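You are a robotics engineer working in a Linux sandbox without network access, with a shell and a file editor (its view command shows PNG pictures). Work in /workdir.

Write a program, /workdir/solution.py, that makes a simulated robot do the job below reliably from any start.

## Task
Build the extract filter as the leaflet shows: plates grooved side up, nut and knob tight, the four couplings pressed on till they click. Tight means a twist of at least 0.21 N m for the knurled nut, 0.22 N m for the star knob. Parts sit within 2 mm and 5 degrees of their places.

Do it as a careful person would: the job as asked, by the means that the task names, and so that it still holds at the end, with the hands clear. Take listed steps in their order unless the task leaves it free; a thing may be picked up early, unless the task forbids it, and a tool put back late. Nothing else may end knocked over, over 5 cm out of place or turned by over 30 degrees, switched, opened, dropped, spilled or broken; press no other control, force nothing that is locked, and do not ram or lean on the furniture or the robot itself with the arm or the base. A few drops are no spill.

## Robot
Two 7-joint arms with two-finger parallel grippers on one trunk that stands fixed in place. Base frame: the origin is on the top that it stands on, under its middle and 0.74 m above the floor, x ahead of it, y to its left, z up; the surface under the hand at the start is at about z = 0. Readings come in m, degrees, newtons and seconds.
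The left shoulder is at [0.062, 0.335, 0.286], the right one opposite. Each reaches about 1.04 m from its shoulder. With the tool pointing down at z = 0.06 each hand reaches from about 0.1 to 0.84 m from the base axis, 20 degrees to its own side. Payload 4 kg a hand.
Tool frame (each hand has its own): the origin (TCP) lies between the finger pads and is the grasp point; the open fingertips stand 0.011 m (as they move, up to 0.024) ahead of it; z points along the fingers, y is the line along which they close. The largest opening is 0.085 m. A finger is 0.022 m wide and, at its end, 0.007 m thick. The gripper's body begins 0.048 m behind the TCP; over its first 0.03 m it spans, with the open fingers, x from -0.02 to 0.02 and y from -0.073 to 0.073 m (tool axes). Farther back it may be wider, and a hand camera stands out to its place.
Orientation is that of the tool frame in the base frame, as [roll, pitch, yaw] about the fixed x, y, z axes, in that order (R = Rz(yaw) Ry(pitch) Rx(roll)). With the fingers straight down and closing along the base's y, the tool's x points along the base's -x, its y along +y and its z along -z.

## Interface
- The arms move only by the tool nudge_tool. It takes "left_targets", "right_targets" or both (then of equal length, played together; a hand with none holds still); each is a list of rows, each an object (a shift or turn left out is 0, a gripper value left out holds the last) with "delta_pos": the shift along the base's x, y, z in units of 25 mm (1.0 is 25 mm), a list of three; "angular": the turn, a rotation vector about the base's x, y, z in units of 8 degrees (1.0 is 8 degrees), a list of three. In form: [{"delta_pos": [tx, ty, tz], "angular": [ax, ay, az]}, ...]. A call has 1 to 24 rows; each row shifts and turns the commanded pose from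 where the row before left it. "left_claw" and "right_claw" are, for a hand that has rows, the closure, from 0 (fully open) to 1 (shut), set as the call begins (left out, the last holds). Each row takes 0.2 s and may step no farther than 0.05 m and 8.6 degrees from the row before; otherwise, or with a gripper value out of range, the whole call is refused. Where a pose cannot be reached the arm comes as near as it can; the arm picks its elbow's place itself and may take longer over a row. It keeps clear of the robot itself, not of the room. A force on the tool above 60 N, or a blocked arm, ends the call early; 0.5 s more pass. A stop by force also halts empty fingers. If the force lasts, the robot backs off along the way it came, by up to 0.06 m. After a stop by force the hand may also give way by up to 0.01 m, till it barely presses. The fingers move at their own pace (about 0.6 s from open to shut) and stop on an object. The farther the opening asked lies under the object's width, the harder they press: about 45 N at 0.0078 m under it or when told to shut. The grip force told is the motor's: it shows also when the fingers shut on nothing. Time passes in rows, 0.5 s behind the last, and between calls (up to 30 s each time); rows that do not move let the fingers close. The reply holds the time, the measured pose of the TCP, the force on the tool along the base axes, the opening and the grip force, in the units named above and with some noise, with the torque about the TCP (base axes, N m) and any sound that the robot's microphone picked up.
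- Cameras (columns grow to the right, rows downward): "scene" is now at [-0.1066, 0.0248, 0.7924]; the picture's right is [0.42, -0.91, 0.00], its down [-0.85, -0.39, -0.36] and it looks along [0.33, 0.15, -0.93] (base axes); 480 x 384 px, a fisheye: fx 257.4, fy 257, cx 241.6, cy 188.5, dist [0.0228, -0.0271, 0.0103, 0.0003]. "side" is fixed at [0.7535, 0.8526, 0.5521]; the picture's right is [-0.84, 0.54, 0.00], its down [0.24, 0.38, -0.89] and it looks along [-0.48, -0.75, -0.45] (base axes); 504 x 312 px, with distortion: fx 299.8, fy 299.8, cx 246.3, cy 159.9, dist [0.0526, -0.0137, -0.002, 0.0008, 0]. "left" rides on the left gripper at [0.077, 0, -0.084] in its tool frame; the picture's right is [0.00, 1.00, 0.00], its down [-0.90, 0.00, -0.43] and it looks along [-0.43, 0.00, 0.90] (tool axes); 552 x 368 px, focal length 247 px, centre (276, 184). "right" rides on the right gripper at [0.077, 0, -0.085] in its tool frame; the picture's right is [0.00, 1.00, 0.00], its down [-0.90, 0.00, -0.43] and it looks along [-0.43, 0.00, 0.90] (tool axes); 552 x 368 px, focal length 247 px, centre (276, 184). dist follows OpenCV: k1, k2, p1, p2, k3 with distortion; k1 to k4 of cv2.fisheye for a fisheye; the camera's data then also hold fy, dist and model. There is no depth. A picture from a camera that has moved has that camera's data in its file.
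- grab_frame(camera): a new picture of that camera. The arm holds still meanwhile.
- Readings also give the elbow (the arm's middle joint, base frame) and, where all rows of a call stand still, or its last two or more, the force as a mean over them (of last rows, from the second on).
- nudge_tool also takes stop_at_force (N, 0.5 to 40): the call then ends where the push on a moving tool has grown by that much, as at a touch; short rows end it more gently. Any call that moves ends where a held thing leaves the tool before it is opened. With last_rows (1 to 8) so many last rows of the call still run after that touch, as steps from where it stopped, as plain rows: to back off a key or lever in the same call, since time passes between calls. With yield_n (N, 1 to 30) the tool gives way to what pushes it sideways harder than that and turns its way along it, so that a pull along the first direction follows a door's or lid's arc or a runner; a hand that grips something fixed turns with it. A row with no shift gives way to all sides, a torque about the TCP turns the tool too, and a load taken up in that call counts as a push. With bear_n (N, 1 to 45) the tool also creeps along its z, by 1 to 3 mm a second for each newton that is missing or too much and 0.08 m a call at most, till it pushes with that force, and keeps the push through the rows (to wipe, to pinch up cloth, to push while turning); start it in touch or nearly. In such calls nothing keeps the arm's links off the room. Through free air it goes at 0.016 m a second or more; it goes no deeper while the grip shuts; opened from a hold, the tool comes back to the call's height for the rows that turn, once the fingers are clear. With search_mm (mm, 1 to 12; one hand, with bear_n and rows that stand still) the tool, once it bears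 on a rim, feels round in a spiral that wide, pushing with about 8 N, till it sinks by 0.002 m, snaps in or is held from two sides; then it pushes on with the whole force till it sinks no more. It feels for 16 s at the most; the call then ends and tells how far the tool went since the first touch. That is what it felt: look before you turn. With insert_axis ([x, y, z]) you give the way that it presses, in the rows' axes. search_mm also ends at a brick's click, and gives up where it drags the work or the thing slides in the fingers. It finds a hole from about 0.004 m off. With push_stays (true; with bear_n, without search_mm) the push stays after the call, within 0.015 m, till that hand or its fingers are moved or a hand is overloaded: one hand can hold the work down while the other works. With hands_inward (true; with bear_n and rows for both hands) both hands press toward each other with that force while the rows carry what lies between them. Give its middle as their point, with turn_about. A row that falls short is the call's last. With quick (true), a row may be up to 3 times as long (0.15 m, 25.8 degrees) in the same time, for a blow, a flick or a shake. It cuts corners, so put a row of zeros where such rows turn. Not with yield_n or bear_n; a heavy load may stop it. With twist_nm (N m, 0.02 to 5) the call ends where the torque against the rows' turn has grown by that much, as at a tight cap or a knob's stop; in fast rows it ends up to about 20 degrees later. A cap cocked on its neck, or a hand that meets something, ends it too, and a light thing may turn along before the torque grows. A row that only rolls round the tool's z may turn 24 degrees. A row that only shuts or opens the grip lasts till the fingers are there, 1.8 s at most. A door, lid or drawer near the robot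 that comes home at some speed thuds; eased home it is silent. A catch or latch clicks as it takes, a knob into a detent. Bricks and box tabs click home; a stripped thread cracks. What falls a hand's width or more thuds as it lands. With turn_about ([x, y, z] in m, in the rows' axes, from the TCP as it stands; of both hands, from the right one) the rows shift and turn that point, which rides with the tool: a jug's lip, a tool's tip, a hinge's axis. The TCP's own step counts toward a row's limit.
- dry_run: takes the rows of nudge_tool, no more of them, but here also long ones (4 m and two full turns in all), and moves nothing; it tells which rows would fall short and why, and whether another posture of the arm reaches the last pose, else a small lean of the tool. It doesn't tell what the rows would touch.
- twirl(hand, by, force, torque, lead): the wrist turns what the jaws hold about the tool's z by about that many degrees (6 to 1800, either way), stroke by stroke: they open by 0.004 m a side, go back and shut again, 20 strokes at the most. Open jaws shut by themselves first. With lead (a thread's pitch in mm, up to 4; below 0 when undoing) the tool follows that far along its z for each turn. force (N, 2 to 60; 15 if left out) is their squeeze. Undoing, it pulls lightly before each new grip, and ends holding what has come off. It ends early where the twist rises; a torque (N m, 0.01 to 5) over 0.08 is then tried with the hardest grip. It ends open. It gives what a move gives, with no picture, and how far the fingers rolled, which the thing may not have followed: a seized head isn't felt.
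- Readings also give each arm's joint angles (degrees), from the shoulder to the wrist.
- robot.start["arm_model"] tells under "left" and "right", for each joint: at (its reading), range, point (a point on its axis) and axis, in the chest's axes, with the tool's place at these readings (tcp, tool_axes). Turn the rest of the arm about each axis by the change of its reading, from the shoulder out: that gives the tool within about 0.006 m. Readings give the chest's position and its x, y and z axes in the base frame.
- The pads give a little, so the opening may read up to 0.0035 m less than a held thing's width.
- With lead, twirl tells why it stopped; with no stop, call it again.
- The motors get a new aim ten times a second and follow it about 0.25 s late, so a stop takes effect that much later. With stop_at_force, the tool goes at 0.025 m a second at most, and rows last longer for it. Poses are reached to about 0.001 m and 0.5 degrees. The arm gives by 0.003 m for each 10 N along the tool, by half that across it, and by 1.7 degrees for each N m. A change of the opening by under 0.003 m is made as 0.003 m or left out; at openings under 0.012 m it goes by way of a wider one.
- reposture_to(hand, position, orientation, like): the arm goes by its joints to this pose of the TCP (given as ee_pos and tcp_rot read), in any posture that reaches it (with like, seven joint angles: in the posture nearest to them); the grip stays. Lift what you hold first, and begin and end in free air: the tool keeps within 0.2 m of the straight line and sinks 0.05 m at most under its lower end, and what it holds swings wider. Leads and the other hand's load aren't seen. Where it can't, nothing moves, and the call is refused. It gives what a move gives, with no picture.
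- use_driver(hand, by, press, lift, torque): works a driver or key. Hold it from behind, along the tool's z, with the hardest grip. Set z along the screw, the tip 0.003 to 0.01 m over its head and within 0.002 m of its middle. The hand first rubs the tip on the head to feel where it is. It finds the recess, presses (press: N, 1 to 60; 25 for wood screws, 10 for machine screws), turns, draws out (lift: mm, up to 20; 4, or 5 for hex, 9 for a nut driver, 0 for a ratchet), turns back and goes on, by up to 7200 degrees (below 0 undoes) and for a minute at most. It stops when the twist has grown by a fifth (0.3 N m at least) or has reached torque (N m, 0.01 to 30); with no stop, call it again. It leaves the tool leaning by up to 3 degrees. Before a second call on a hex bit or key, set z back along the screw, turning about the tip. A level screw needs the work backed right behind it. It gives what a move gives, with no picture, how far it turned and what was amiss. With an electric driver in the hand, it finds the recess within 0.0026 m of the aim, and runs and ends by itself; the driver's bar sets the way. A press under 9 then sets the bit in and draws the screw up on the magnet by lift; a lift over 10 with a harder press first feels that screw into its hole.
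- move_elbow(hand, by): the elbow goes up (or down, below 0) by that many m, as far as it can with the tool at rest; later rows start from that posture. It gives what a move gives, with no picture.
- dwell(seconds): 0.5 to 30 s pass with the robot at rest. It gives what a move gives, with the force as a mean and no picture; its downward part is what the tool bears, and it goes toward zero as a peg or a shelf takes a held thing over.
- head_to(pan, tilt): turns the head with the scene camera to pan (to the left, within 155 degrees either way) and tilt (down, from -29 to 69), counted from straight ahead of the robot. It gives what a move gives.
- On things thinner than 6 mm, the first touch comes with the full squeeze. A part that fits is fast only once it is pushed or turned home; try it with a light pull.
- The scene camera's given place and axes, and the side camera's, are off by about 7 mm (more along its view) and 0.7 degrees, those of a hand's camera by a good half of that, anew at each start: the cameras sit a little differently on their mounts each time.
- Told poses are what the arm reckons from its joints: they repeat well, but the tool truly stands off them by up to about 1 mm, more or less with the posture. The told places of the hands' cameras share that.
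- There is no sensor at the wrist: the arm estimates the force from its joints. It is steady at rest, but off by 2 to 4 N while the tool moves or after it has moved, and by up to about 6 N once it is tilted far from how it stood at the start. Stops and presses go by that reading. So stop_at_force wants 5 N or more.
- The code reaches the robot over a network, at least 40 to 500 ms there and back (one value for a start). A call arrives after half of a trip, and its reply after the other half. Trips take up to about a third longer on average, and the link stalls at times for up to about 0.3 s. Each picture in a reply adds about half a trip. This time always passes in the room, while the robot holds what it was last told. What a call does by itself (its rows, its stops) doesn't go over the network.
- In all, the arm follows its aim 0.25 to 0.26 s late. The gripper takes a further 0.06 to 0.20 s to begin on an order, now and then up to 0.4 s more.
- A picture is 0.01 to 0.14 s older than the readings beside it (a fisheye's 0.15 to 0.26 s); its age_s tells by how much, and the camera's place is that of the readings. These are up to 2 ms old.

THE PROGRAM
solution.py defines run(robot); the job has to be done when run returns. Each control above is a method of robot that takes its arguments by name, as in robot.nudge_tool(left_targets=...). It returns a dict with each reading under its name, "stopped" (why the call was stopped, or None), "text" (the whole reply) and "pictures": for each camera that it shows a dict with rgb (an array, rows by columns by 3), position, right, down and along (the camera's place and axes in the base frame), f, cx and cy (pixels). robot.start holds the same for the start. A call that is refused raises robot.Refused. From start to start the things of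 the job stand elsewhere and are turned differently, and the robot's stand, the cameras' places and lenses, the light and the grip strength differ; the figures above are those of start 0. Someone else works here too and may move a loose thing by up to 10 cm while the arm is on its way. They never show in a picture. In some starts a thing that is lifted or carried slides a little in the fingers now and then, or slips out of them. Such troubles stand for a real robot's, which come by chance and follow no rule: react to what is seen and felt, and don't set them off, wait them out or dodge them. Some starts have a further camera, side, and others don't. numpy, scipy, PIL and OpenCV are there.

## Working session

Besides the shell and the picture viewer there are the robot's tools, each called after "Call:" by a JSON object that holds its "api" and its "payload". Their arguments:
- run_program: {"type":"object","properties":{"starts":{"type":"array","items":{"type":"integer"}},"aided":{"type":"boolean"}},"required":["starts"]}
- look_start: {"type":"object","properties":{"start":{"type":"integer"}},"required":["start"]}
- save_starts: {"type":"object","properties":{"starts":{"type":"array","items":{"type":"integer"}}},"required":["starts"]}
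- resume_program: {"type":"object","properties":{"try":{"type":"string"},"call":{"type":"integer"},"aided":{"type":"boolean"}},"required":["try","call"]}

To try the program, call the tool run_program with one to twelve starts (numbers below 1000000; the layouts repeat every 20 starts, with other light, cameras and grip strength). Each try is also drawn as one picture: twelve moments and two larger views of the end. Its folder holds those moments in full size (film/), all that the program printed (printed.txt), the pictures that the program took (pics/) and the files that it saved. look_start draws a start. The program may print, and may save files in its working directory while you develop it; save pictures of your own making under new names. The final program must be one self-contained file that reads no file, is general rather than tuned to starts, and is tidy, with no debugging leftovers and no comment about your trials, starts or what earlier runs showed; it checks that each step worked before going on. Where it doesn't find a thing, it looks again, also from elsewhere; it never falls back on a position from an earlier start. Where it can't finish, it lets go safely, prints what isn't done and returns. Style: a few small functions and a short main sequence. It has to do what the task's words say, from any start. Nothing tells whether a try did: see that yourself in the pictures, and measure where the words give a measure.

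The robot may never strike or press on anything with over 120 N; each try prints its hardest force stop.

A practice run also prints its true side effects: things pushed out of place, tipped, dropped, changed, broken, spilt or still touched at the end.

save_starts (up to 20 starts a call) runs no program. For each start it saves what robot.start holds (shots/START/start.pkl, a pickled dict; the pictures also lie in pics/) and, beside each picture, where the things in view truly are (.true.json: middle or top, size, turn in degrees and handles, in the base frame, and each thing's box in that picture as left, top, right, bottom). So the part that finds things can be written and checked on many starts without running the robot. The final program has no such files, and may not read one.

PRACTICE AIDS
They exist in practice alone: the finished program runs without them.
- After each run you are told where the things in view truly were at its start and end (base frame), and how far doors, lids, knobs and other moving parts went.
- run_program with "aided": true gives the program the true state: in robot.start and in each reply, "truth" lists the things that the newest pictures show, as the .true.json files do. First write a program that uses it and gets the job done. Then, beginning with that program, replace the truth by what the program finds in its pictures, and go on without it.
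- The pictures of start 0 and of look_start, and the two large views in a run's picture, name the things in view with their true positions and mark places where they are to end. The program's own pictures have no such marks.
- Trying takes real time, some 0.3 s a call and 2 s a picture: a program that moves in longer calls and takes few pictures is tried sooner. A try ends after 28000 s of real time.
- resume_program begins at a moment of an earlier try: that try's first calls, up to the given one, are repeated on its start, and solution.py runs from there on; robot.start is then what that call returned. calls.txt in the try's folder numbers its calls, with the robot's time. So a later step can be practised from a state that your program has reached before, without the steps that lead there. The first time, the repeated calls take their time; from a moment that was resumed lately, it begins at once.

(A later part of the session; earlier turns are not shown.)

View /workdir/tmp/a.png

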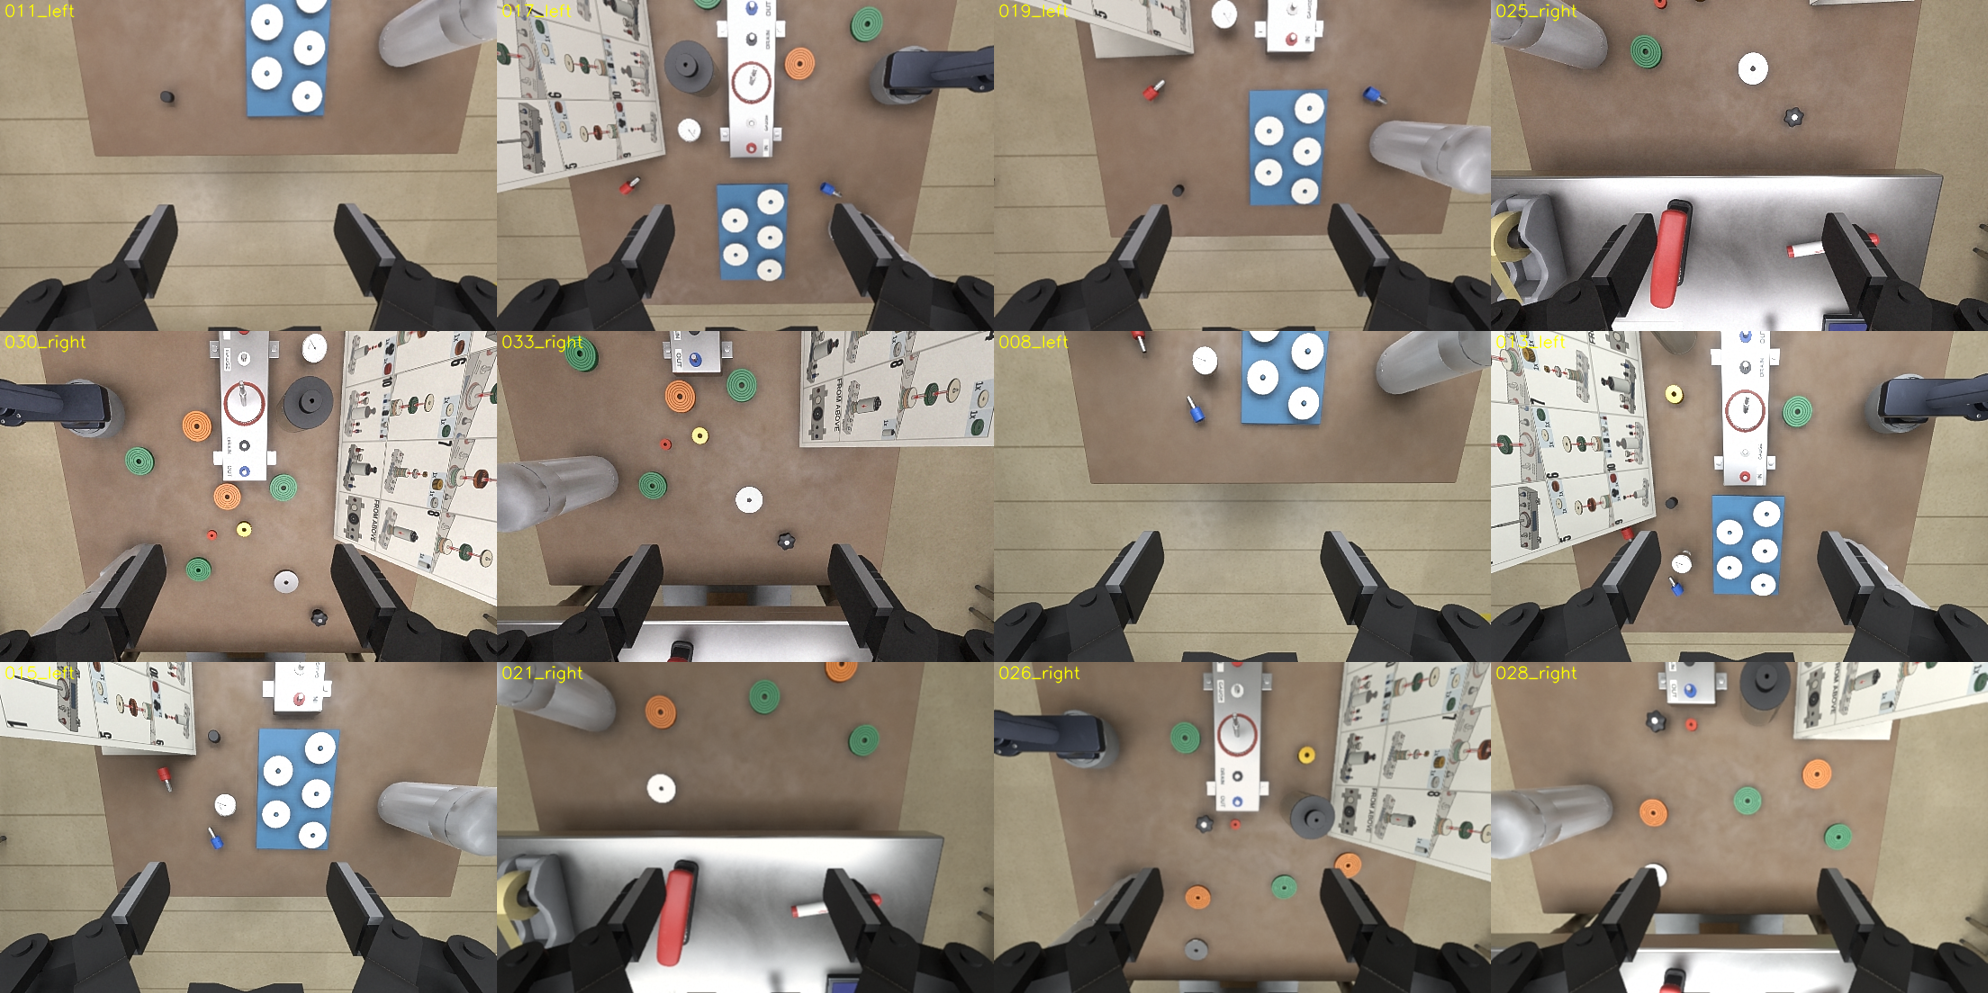

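```bash
cd /workdir; ls; cat src/a_motion.py; cat dev/survey.py
```

```text
dev
geo.py
lib0.py
mont.py
pics
runs
shots
solution.py
src
start0
tmp
import itertools
from dataclasses import dataclass

import cv2
import numpy as np
from scipy.ndimage import map_coordinates
from scipy.optimize import least_squares
from scipy.spatial.transform import Rotation

UP = np.array([0.0, 0.0, 1.0])
UPPER_ARM, FOREARM, WRIST = 0.4208, 0.3144, 0.3095
JOINT_LIMITS = np.array([175, 126, 175, 145, 175, 117, 175])
CRUISE = 0.28


class Setback(Exception):
    """A step did not work."""


def turn(axes, angles):
    return Rotation.from_euler(axes, angles, degrees=True).as_matrix()


def facing(yaw, tilt):
    """Tool axes of a hand that points down; tilt > 0 leans it to the yaw's side, camera uppermost."""
    return turn("ZY", [yaw, tilt + 180])


def angle_between(a, b):
    return np.degrees(Rotation.from_matrix(a @ b.T).magnitude())


class Hand:
    """One arm with its gripper and camera."""

    def __init__(self, robot, side):
        self.robot, self.side = robot, side
        self.mirror = 1 if side == "left" else -1
        self.shoulder = np.array([0.06, 0.33 * self.mirror, 0.286])
        self.signs = np.array([-self.mirror, 1, self.mirror, 1, self.mirror, 1, self.mirror])
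        self.mount = np.zeros(6)
        self.read(robot.start)
        self.aim, self.aim_axes = self.position, self.axes

    def read(self, reply):
        self.reply = reply
        self.position = np.array(reply[self.side + "_ee_pos"])
        self.axes = turn("xyz", reply[self.side + "_tcp_rot"])
        self.joints = np.array(reply[self.side + "_joint angles"])
        self.opening = reply[self.side + "_opening"]
        self.force = np.array(reply[self.side + "_contact_force"])

    def forward(self, joints):
        """Tool position and axes at these joint angles."""
        a = joints * self.signs
        upper = turn("ZY", a[:2])
        fore = upper @ turn("ZY", a[2:4])
        axes = fore @ turn("ZYZ", a[4:] + [0, 0, 180])
        return self.shoulder + UPPER_ARM * upper[:, 2] + FOREARM * fore[:, 2] + WRIST * axes[:, 2], axes

    def posture(self, position, axes):
        """Joint angles with the elbow straight up, and the degrees that they have to spare."""
        x, y, z = position - WRIST * axes[:, 2] - self.shoulder
        bend = (x * x + y * y + z * z - UPPER_ARM**2 - FOREARM**2) / (2 * UPPER_ARM * FOREARM)
        elbow = np.arccos(np.clip(bend, -1, 1))
        lean = np.arctan2(np.hypot(x, y), z) - np.arctan2(FOREARM * np.sin(elbow), UPPER_ARM + FOREARM * bend)
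        swing, lean, elbow = np.degrees([np.arctan2(y, x), lean, elbow])
        w = turn("ZY", [swing, lean + elbow]).T @ axes
        wrist = np.degrees([np.arctan2(w[1, 2], w[0, 2]), np.arccos(w[2, 2]), np.arctan2(-w[2, 1], w[2, 0])])
        joints = np.array([swing, lean, 0, elbow, *wrist]) * self.signs
        spare = (JOINT_LIMITS - abs(joints)) * [0.5, 1, 1, 2, 0.3, 1, 0.5]
        return joints, min(*spare, elbow - 20, wrist[1] - 12)

    def rows(self, poses, step=0.045):
        """Rows that lead from the present aim through these poses."""
        rows, position, axes = [], self.aim, self.aim_axes
        for next_position, next_axes in poses:
            shift = next_position - position
            spin = Rotation.from_matrix(next_axes @ axes.T).as_rotvec(degrees=True)
            count = int(max(np.linalg.norm(shift) / step, np.linalg.norm(spin) / 8.4)) + 1
            rows += [{"delta_pos": list(shift / count / 0.025), "angular": list(spin / count / 8)}] * count
            position, axes = next_position, next_axes
        return rows

    def play(self, rows, **options):
        """Runs rows; tells whether they ran to their end."""
        for first in range(0, len(rows), 24):
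            self.read(self.robot.nudge_tool(**{self.side + "_targets": rows[first:first + 24]}, **options))
            if self.reply["stopped"]:
                return False
        return True

    def follow(self, poses, step=0.045, **options):
        """Moves through these poses; tells whether the tool got to the last."""
        free = self.play(self.rows(poses, step), **options)
        self.aim, self.aim_axes = poses[-1]
        arrived = free and np.linalg.norm(self.position - self.aim) < 0.004
        if not arrived or angle_between(self.axes, self.aim_axes) > 2:
            self.aim, self.aim_axes = self.position, self.axes
            return False
        return True

    def move(self, position, axes=None, **options):
        return self.follow([(np.array(position), self.aim_axes if axes is None else axes)], **options)

    def reaches(self, position, axes):
        answer = self.robot.dry_run(**{self.side + "_targets": self.rows([(position, axes)], step=0.025)[:24]})
        return self.side + " hand would fall short" not in answer

    def travel(self, position, axes):
        """Rises, swings over to this pose and takes the planned posture there; tells whether it got there."""
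        if self.aim[2] < CRUISE - 0.01:
            self.move([*self.aim[:2], CRUISE])
        goal = self.posture(position, axes)[0]
        count = int(abs(goal - self.joints).max() / 7) + 2
        shares = np.linspace(0, 1, count)[:, None]
        arc, attitudes = map(np.array, zip(*map(self.forward, self.joints + shares * (goal - self.joints))))
        arc += (1 - shares) * (self.aim - arc[0]) + shares * (position - arc[-1])
        arc[:, 2] = np.linspace(self.aim[2], position[2], count)
        arrived = self.follow(list(zip(arc[1:], attitudes[1:])))
        if arrived and abs(goal - self.joints).max() < 25:
            return True
        try:
            orientation = Rotation.from_matrix(axes).as_euler("xyz", degrees=True)
            self.read(self.robot.reposture_to(hand=self.side, position=list(position),
                                              orientation=list(orientation), like=list(goal)))
        except self.robot.Refused:
            return arrived
        self.aim, self.aim_axes = position, axes
        return self.move(position)
np.set_printoptions(suppress=True, linewidth=200, precision=3)
def run(robot):
    L, R = Hand(robot,'left'), Hand(robot,'right')
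    def tr(h,p,ax):
        t=h.reply['time_s']; ok=h.travel(np.array(p),ax); print(h.side,p,ok,h.joints,h.posture(np.array(p),ax)[0].round(),round(h.reply['time_s']-t,1))
    for h in (R,L):
        m=h.mirror
        tr(h,[0.36,0.52*m,0.38],facing(90*m,12))
    for h in (L,R):
        m=h.mirror
        for x,y in ((0.36,0.52),(0.30,0.12),(0.38,0.32)):
            tr(h,[x,y*m,0.38],facing(90*m,12))
            robot.grab_frame(camera=h.side)
        tr(h,[0.36,0.52*m,0.38],facing(90*m,12))
```

```bash
cd /workdir; cat geo.py; cat tmp/ba.py; cat tmp/o.py; head -50 tmp/truth.txt; ls runs; ls runs/007_start0 runs/007_start0/pics
```

```text
import numpy as np, cv2, json, pickle
def rays(c, uv):
    uv=np.atleast_2d(np.array(uv,float))
    K=np.array([[c['f'],0,c['cx']],[0,c.get('fy',c['f']),c['cy']],[0,0,1]])
    if c.get('model')=='fisheye': n=cv2.fisheye.undistortPoints(uv[:,None],K,np.array(c['dist']))[:,0]
    elif 'dist' in c: n=cv2.undistortPoints(uv[:,None],K,np.array(c['dist'],float))[:,0]
    else: n=(uv-[c['cx'],c['cy']])/c['f']
    d=n[:,:1]*np.array(c['right'])+n[:,1:]*np.array(c['down'])+np.array(c['along'])
    return d/np.linalg.norm(d,axis=1)[:,None]
def plane(c,uv,z):
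    d=rays(c,uv); p=np.array(c['position']); return p+d*((z-p[2])/d[:,2])[:,None]
def proj(c,P):
    P=np.atleast_2d(P)-np.array(c['position']); Q=np.stack([P@np.array(c[k]) for k in('right','down','along')],1)
    K=np.array([[c['f'],0,c['cx']],[0,c.get('fy',c['f']),c['cy']],[0,0,1]])
    if c.get('model')=='fisheye': return cv2.fisheye.projectPoints(Q[:,None],np.zeros(3),np.zeros(3),K,np.array(c['dist']))[0][:,0]
    if 'dist' in c: return cv2.projectPoints(Q,np.zeros(3),np.zeros(3),K,np.array(c['dist'],float))[0][:,0]
    return Q[:,:2]/Q[:,2:]*c['f']+[c['cx'],c['cy']]
def tri(*obs):
    A=np.zeros((3,3));b=np.zeros(3)
    for c,uv in obs:
        d=rays(c,uv)[0]; M=np.eye(3)-np.outer(d,d); A+=M; b+=M@np.array(c['position'])
    return np.linalg.solve(A,b)
def load(p):
    c=json.load(open(p[:-4]+'.json')); c['rgb']=cv2.imread(p)[:,:,::-1].copy(); return c
import sys,glob; sys.path.insert(0,'.')
from geo import *
from scipy.optimize import least_squares
from scipy.spatial.transform import Rotation as Rot
from scipy.ndimage import map_coordinates
np.set_printoptions(suppress=True,precision=4,linewidth=200)
def corr(c,m):
    A=np.array([c['right'],c['down'],c['along']]).T
    u,s,vt=np.linalg.svd(A);A=u@vt
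    B=A@Rot.from_rotvec(m[3:6]).as_matrix()
    d=dict(c); d['position']=np.array(c['position'])+A@m[:3]; d['right'],d['down'],d['along']=B.T
    if len(m)>6: d['f']=c['f']*(1+m[6])
    return d
def gap(c,uv,xy,shape):
    d=rays(c,uv); o=np.array(c['position'])-[xy[0],xy[1],0]
    t=-(d[:,:2]@o[:2])/(d[:,:2]**2).sum(1); out=[]
    for r,z0,z1 in shape:
        a,b=(z0-o[2])/d[:,2],(z1-o[2])/d[:,2]
        tc=np.clip(t,np.minimum(a,b),np.maximum(a,b))
        out.append(np.linalg.norm(o[:2]+tc[:,None]*d[:,:2],axis=1)-r)
    return np.min(out,0)
def edges(c,xy,shape,score,reach=4):
    pts=np.array([[xy[0]+s*r,xy[1]+t*r,z] for r,z0,z1 in shape for z in(z0,z1) for s in(-1,1) for t in(-1,1)])
    q=proj(c,pts); lo=np.floor(q.min(0)).astype(int)-2; hi=np.ceil(q.max(0)).astype(int)+2
    if (lo<3).any() or hi[0]>548 or hi[1]>364: return None
    U,V=np.meshgrid(np.arange(lo[0],hi[0]),np.arange(lo[1],hi[1]))
    g=gap(c,np.c_[U.ravel(),V.ravel()],xy,shape).reshape(U.shape)
    cs=cv2.findContours((g<0).astype('u1'),cv2.RETR_EXTERNAL,cv2.CHAIN_APPROX_NONE)[0]
    k=np.vstack(cs)[:,0]; gy,gx=np.gradient(g); n=np.c_[gx[k[:,1],k[:,0]],gy[k[:,1],k[:,0]]]; s=np.linalg.norm(n,axis=1); n/=s[:,None]
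    p=k+lo-n*(g[k[:,1],k[:,0]]/s)[:,None]
    t=np.arange(-reach,reach+.01,.25); S=p[:,None]+t[None,:,None]*n[:,None]
    v=map_coordinates(score,[S[...,1],S[...,0]],order=1)
    dv=(v[:,:-6]-v[:,6:]); j=dv.argmax(1); 
    w=np.clip(dv-0.5*dv.max(1)[:,None],0,None)*(abs(np.arange(dv.shape[1])-j[:,None])<7); tt=(w*t[3:-3]).sum(1)/(w.sum(1)+1e-9)
    ok=dv.max(1)>0.5*np.median(dv.max(1))
    return (p+tt[:,None]*n)[ok],s[ok]
def sc(c,kind):
    a=c['rgb'].astype('f4'); r,g,b=a.transpose(2,0,1); S=r+g+b+30
    return {'g':(g-r)/S,'o':(r-b)/S,'r':(r-g)/S,'b':(b-r)/S,'p':(r)/255}[kind]
if __name__=='__main__':
    fs=[f for f in sorted(glob.glob('runs/005_start0/pics/*left.png'))][1:13]
    C=[load(f) for f in fs]
    things=[('g',[.262,-.102],[.029,0,.01]),('g',[.409,-.135],[.029,0,.01]),('g',[.112,-.044],[.029,0,.01]),('o',[.127,.208],[.029,0,.01]),
     ('p',[.21,.31],[.029,.017,.021]),('p',[.293,.347],[.029,.017,.021]),('p',[.218,.398],[.029,.017,.021]),
     ('r',[.288,.112],[.037,.035,.0351]),('r',[.29,.227],[.011,.035,.038]),('b',[.287,-.004],[.011,.035,.038])]
    x=np.r_[np.zeros(7),np.array([t[1]+[0,0] for t in things]).ravel()]
    def shp(i,x): v=x[7+4*i:11+4*i]; r,a,b=things[i][2]; return v[:2],[(r+v[2],a+v[3],b+v[3])]
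    for reach in (8,6,4,3):
        obs=[]
        for k,c in enumerate(C):
            for i,t in enumerate(things):
                e=edges(corr(c,x[:7]),*shp(i,x),sc(c,t[0]),reach)
                if e is None: continue
                m=e[0].mean(0)
                if m[1]>200 and (m[0]<230 or m[0]>330) or m[1]>320: continue
                obs.append((k,i,e[0][::3],e[1][::3]))
        def res(x,split=False):
            cc=[corr(c,x[:7]) for c in C]
            r=[gap(cc[k],p,*shp(i,x))/s for k,i,p,s in obs]
            return r if split else np.r_[np.concatenate(r),x[6]*1e5]
        x=least_squares(res,x,loss='cauchy',f_scale=.5,x_scale=1e-3).x
    print(x[:3]*1000,np.degrees(x[3:6]),x[6]); print(x[7:].reshape(-1,4)*1000)
    np.save('tmp/cal0.npy',x[:6])
    for k in range(len(C)):
        out=[]
        for kk,i,p,s in obs:
            if kk==k:
                xy,sh=shp(i,x); c=corr(C[k],x[:7])
                f=least_squares(lambda d:gap(c,p,xy+d,sh)/s,[0,0],loss='cauchy',f_scale=.5,x_scale=1e-3)
                out.append('%d:%5.2f,%5.2f'%(i,*(f.x*1000)))
        print(k,' '.join(out))
import sys; sys.path.insert(0,'.')
from geo import *
P='runs/005_start0/pics/'
def ortho(c,O,ex,ey,ru,rv,s,lab=0.02):
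    u=np.arange(ru[0],ru[1],s);v=np.arange(rv[1],rv[0],-s)
    U,V=np.meshgrid(u,v); X=np.array(O)+U[...,None]*ex+V[...,None]*ey
    m=proj(c,X.reshape(-1,3)).reshape(*U.shape,2).astype('f4')
    im=cv2.remap(np.ascontiguousarray(c['rgb'][:,:,::-1]),m[...,0],m[...,1],cv2.INTER_CUBIC)
    im=(255*(im/255.)**0.6).astype('u1')
    for a in np.arange(np.ceil(ru[0]/lab),ru[1]/lab)*lab:
        x=int((a-ru[0])/s); im[::4,x]=(0,255,255); cv2.putText(im,'%d'%round(a*1000),(x+2,12),0,.4,(0,0,255),1)
    for a in np.arange(np.ceil(rv[0]/lab),rv[1]/lab)*lab:
        y=min(int((rv[1]-a)/s),len(im)-1); im[y,::4]=(0,255,255); cv2.putText(im,'%d'%round(a*1000),(2,y-2),0,.4,(0,0,255),1)
    return im
if __name__=='__main__':
    X,Y,Z=np.eye(3)
    a=ortho(load(P+'049_right.png'),[0.2998,0.2118,0.2998],X,Z,(-.11,.09),(-.04,.22),0.0004)
    b=ortho(load(P+'051_right.png'),[0.2997,0.2101,0.2999],X,Z,(-.1,.1),(-.04,.22),0.0004)
    c=ortho(load(P+'054_right.png'),[0.2997,0.2101,0.2999],X,Z,(-.09,.09),(-.04,.22),0.0004)
    d=ortho(load(P+'056_right.png'),[0.3007,0.2117,0.3007],X,Z,(-.09,.09),(-.04,.22),0.0004)
    cv2.imwrite('tmp/a.png',np.hstack([a,b,c,d]))
-- 0 ['scene', 'right', 'left', 'side'] [0.3553, 0.1201, 0.4012] [0.3328, -0.1756, 0.4631] [24.9, 68.8] [-0.0001, -0.0002, 0.2859]
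   filter bell [0.532, -0.192, 0.068] [0.074, 0.074, 0.135] 133.0 0 {}
   filter pad [0.21, 0.31, 0.019] [0.058, 0.058, 0.004] -95.0 0 {}
   filter pad [0.218, 0.398, 0.019] [0.058, 0.058, 0.004] -95.0 0 {}
   filter pad [0.226, 0.486, 0.019] [0.058, 0.058, 0.004] -95.0 0 {}
   filter pad [0.293, 0.347, 0.019] [0.058, 0.058, 0.004] -95.0 0 {}
   filter pad [0.302, 0.434, 0.019] [0.058, 0.058, 0.004] -95.0 0 {}
   inlet plate [0.018, -0.226, 0.005] [0.058, 0.058, 0.01] 73.0 0 {}
   inlet plate [0.127, 0.208, 0.005] [0.058, 0.058, 0.01] 64.0 0 {}
   inlet tail [0.411, 0.437, 0.011] [0.022, 0.022, 0.048] -135.0 90 {}
   knurled nut [0.167, 0.062, 0.007] [0.032, 0.03, 0.014] 64.0 0 {}
   outlet plate [0.112, -0.044, 0.005] [0.058, 0.058, 0.01] -75.0 0 {}
   outlet plate [0.262, -0.102, 0.005] [0.058, 0.058, 0.01] 9.0 0 {}
   outlet plate [0.409, -0.135, 0.005] [0.058, 0.058, 0.01] 78.0 0 {}
   pressure disc [0.266, -0.245, 0.005] [0.058, 0.058, 0.01] 150.0 0 {}
   sealing washer [0.461, -0.298, 0.004] [0.022, 0.021, 0.008] -111.0 0 {}
   star knob [0.394, -0.389, 0.013] [0.035, 0.04, 0.025] -110.0 0 {}
-- 1 ['scene', 'right', 'left', 'side'] [0.3759, -0.0074, 0.4643] [0.2805, -0.2508, 0.4556] [14.6, 68.8] [-0.0001, -0.0, 0.2859]
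   filter bell [0.378, -0.203, 0.068] [0.074, 0.074, 0.135] -64.0 0 {}
   filter pad [0.178, 0.371, 0.019] [0.058, 0.058, 0.004] -74.0 0 {}
   filter pad [0.201, 0.286, 0.019] [0.058, 0.058, 0.004] -74.0 0 {}
   filter pad [0.225, 0.201, 0.019] [0.058, 0.058, 0.004] -74.0 0 {}
   filter pad [0.266, 0.35, 0.019] [0.058, 0.058, 0.004] -74.0 0 {}
   filter pad [0.29, 0.265, 0.019] [0.058, 0.058, 0.004] -74.0 0 {}
   inlet plate [0.201, -0.156, 0.005] [0.058, 0.058, 0.01] 92.0 0 {}
   inlet plate [0.392, 0.06, 0.005] [0.058, 0.058, 0.01] -126.0 0 {}
   inlet tail [0.532, 0.452, 0.011] [0.022, 0.022, 0.048] -49.0 90 {}
   knurled nut [0.156, -0.034, 0.007] [0.032, 0.03, 0.014] -18.0 0 {}
   outlet plate [0.045, -0.197, 0.005] [0.058, 0.058, 0.01] 16.0 0 {}
   outlet plate [0.242, -0.354, 0.005] [0.058, 0.058, 0.01] 63.0 0 {}
   outlet plate [0.486, -0.375, 0.005] [0.058, 0.058, 0.01] 66.0 0 {}
   pressure disc [0.351, -0.372, 0.005] [0.058, 0.058, 0.01] -15.0 0 {}
   sealing washer [0.334, -0.282, 0.004] [0.022, 0.021, 0.008] -111.0 0 {}
   star knob [0.406, -0.05, 0.013] [0.035, 0.04, 0.025] 179.0 0 {}
-- 2 ['scene', 'right', 'left', 'side'] [0.46, 0.011, 0.3666] [0.3322, -0.3182, 0.4287] [-11.3, 56.2] [0.0001, 0.0, 0.2859]
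   filter bell [0.388, -0.003, 0.068] [0.074, 0.074, 0.135] -46.0 0 {}
   inlet plate [0.195, -0.028, 0.005] [0.058, 0.058, 0.01] 115.0 0 {}
   inlet plate [0.252, -0.172, 0.005] [0.058, 0.058, 0.01] 70.0 0 {}
   inlet tail [0.554, 0.218, 0.011] [0.022, 0.022, 0.048] -142.0 90 {}
   knurled nut [0.288, -0.245, 0.007] [0.032, 0.03, 0.014] -8.0 0 {}
   outlet plate [0.071, -0.097, 0.005] [0.058, 0.058, 0.01] -175.0 0 {}
   outlet plate [0.181, -0.347, 0.005] [0.058, 0.058, 0.01] -48.0 0 {}
   outlet plate [0.372, -0.152, 0.005] [0.058, 0.058, 0.01] 148.0 0 {}
   pressure disc [0.386, -0.378, 0.005] [0.058, 0.058, 0.01] -23.0 0 {}
   sealing washer [0.215, -0.262, 0.004] [0.022, 0.021, 0.008] -171.0 0 {}
   star knob [0.468, -0.47, 0.013] [0.035, 0.04, 0.025] 107.0 0 {}
-- 3 ['scene', 'right', 'left', 'side'] [0.2934, 0.2358, 0.452] [0.4559, -0.0613, 0.3992] [8.1, 61.2] [-0.0001, -0.0001, 0.2858]
   filter bell [0.333, -0.313, 0.068] [0.074, 0.074, 0.135] 92.0 0 {}
   inlet plate [0.009, -0.094, 0.005] [0.058, 0.058, 0.01] -82.0 0 {}
   inlet plate [0.118, 0.078, 0.005] [0.058, 0.058, 0.01] -163.0 0 {}
002_start1
003_start0
004_start0
005_start0
006_start0
007_start0
007_start1
007_start2
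007_start3
007_start4
007_start5
007_start6
007_start7
007_start8
007_start9
runs/007_start0:
calls.txt
film
film.png
pics
printed.txt
solution.py

runs/007_start0/pics:
000_left.json
000_left.png
000_right.json
000_right.png
000_scene.json
000_scene.png
000_side.json
000_side.png
008_left.json
008_left.png
010_left.json
010_left.png
013_left.json
013_left.png
016_right.json
016_right.png
021_right.json
021_right.png
023_right.json
023_right.png
```

View /workdir/runs/007_start0/film.png

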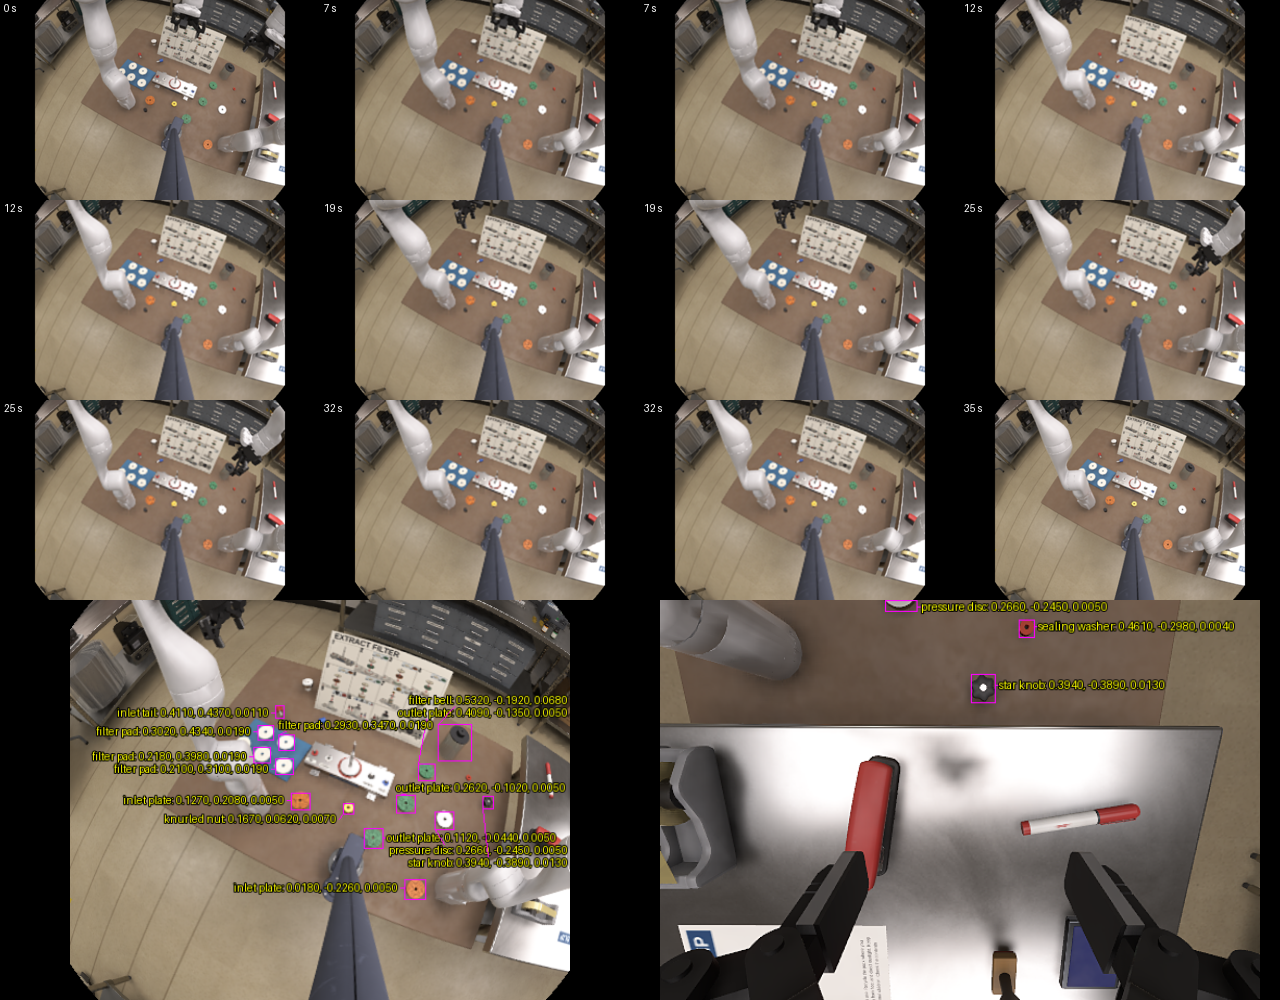

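```bash
cd /workdir; python3 mont.py tmp/a.png 2 1.5 0 runs/007_start0/pics/010_left.png runs/007_start0/pics/013_left.png runs/007_start0/pics/021_right.png runs/007_start0/pics/023_right.png; cat runs/007_start0/pics/010_left.json; cat mont.py
```

```text
{"position": [0.3013, 0.0638, 0.4777], "right": [-1.0, -0.0051, 0.0013], "down": [-0.0046, 0.9721, 0.2343], "along": [-0.0025, 0.2343, -0.9721], "f": 246.8, "cx": 276.0, "cy": 184.0, "age_s": 0.044}import sys,cv2,numpy as np
# usage: mont.py out cols scale rot files...
out,cols,sc,rot=sys.argv[1],int(sys.argv[2]),float(sys.argv[3]),int(sys.argv[4])
ims=[]
for f in sys.argv[5:]:
    a=cv2.imread(f)
    if rot: a=a[::-1,::-1]
    a=cv2.resize(a,None,fx=sc,fy=sc,interpolation=cv2.INTER_CUBIC)
    cv2.putText(a,f.split('/')[-1][:-4],(4,16),0,0.55,(0,255,255),1,cv2.LINE_AA)
    ims.append(a)
H=max(i.shape[0] for i in ims);W=max(i.shape[1] for i in ims)
ims=[np.pad(i,((0,H-i.shape[0]),(0,W-i.shape[1]),(0,0))) for i in ims]
while len(ims)%cols: ims.append(ims[0]*0)
cv2.imwrite(out,np.vstack([np.hstack(ims[i:i+cols]) for i in range(0,len(ims),cols)]))
```

View /workdir/tmp/a.png

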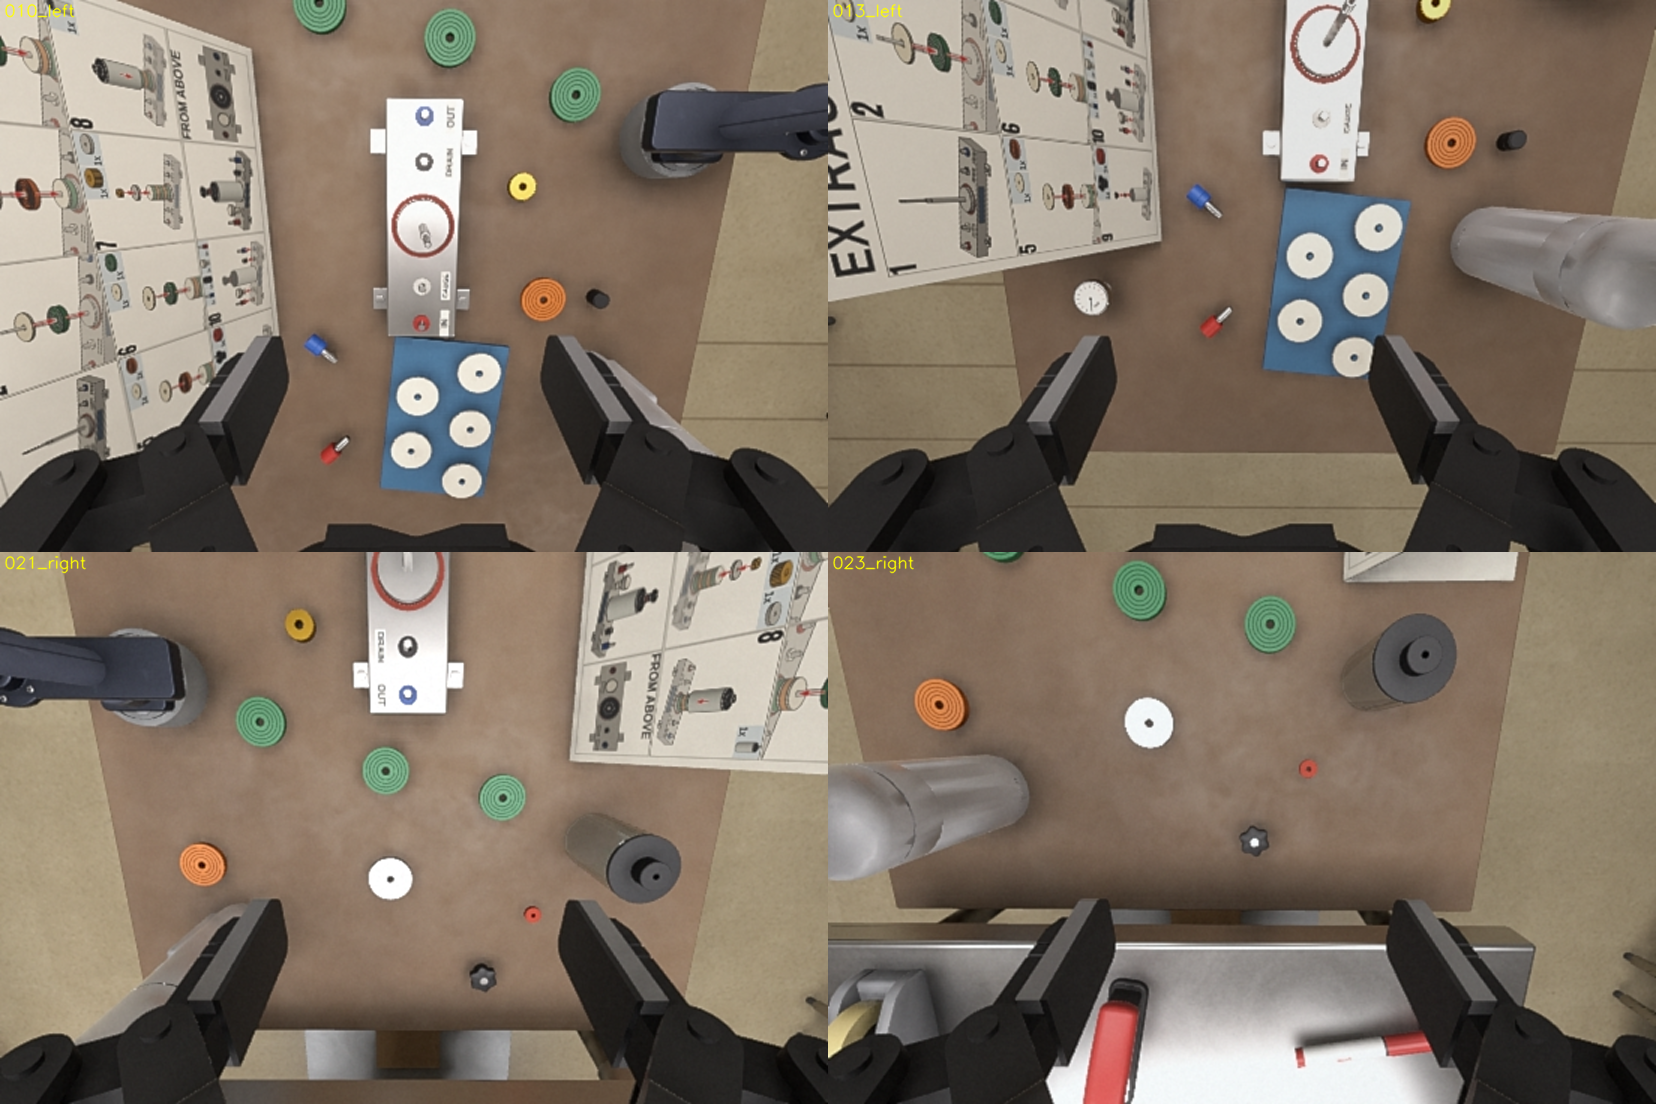

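```bash
cd /workdir; python3 tmp/o.py; ls runs/003_start0/pics | grep png | tr '\n' ' '
```

```text
000_left.png 000_right.png 000_scene.png 000_side.png 004_left.png 006_left.png 008_left.png 012_left.png 014_left.png 016_left.png 020_left.png 022_left.png 024_left.png 027_left.png 030_left.png 034_left.png 038_right.png 040_right.png 043_right.png 
```

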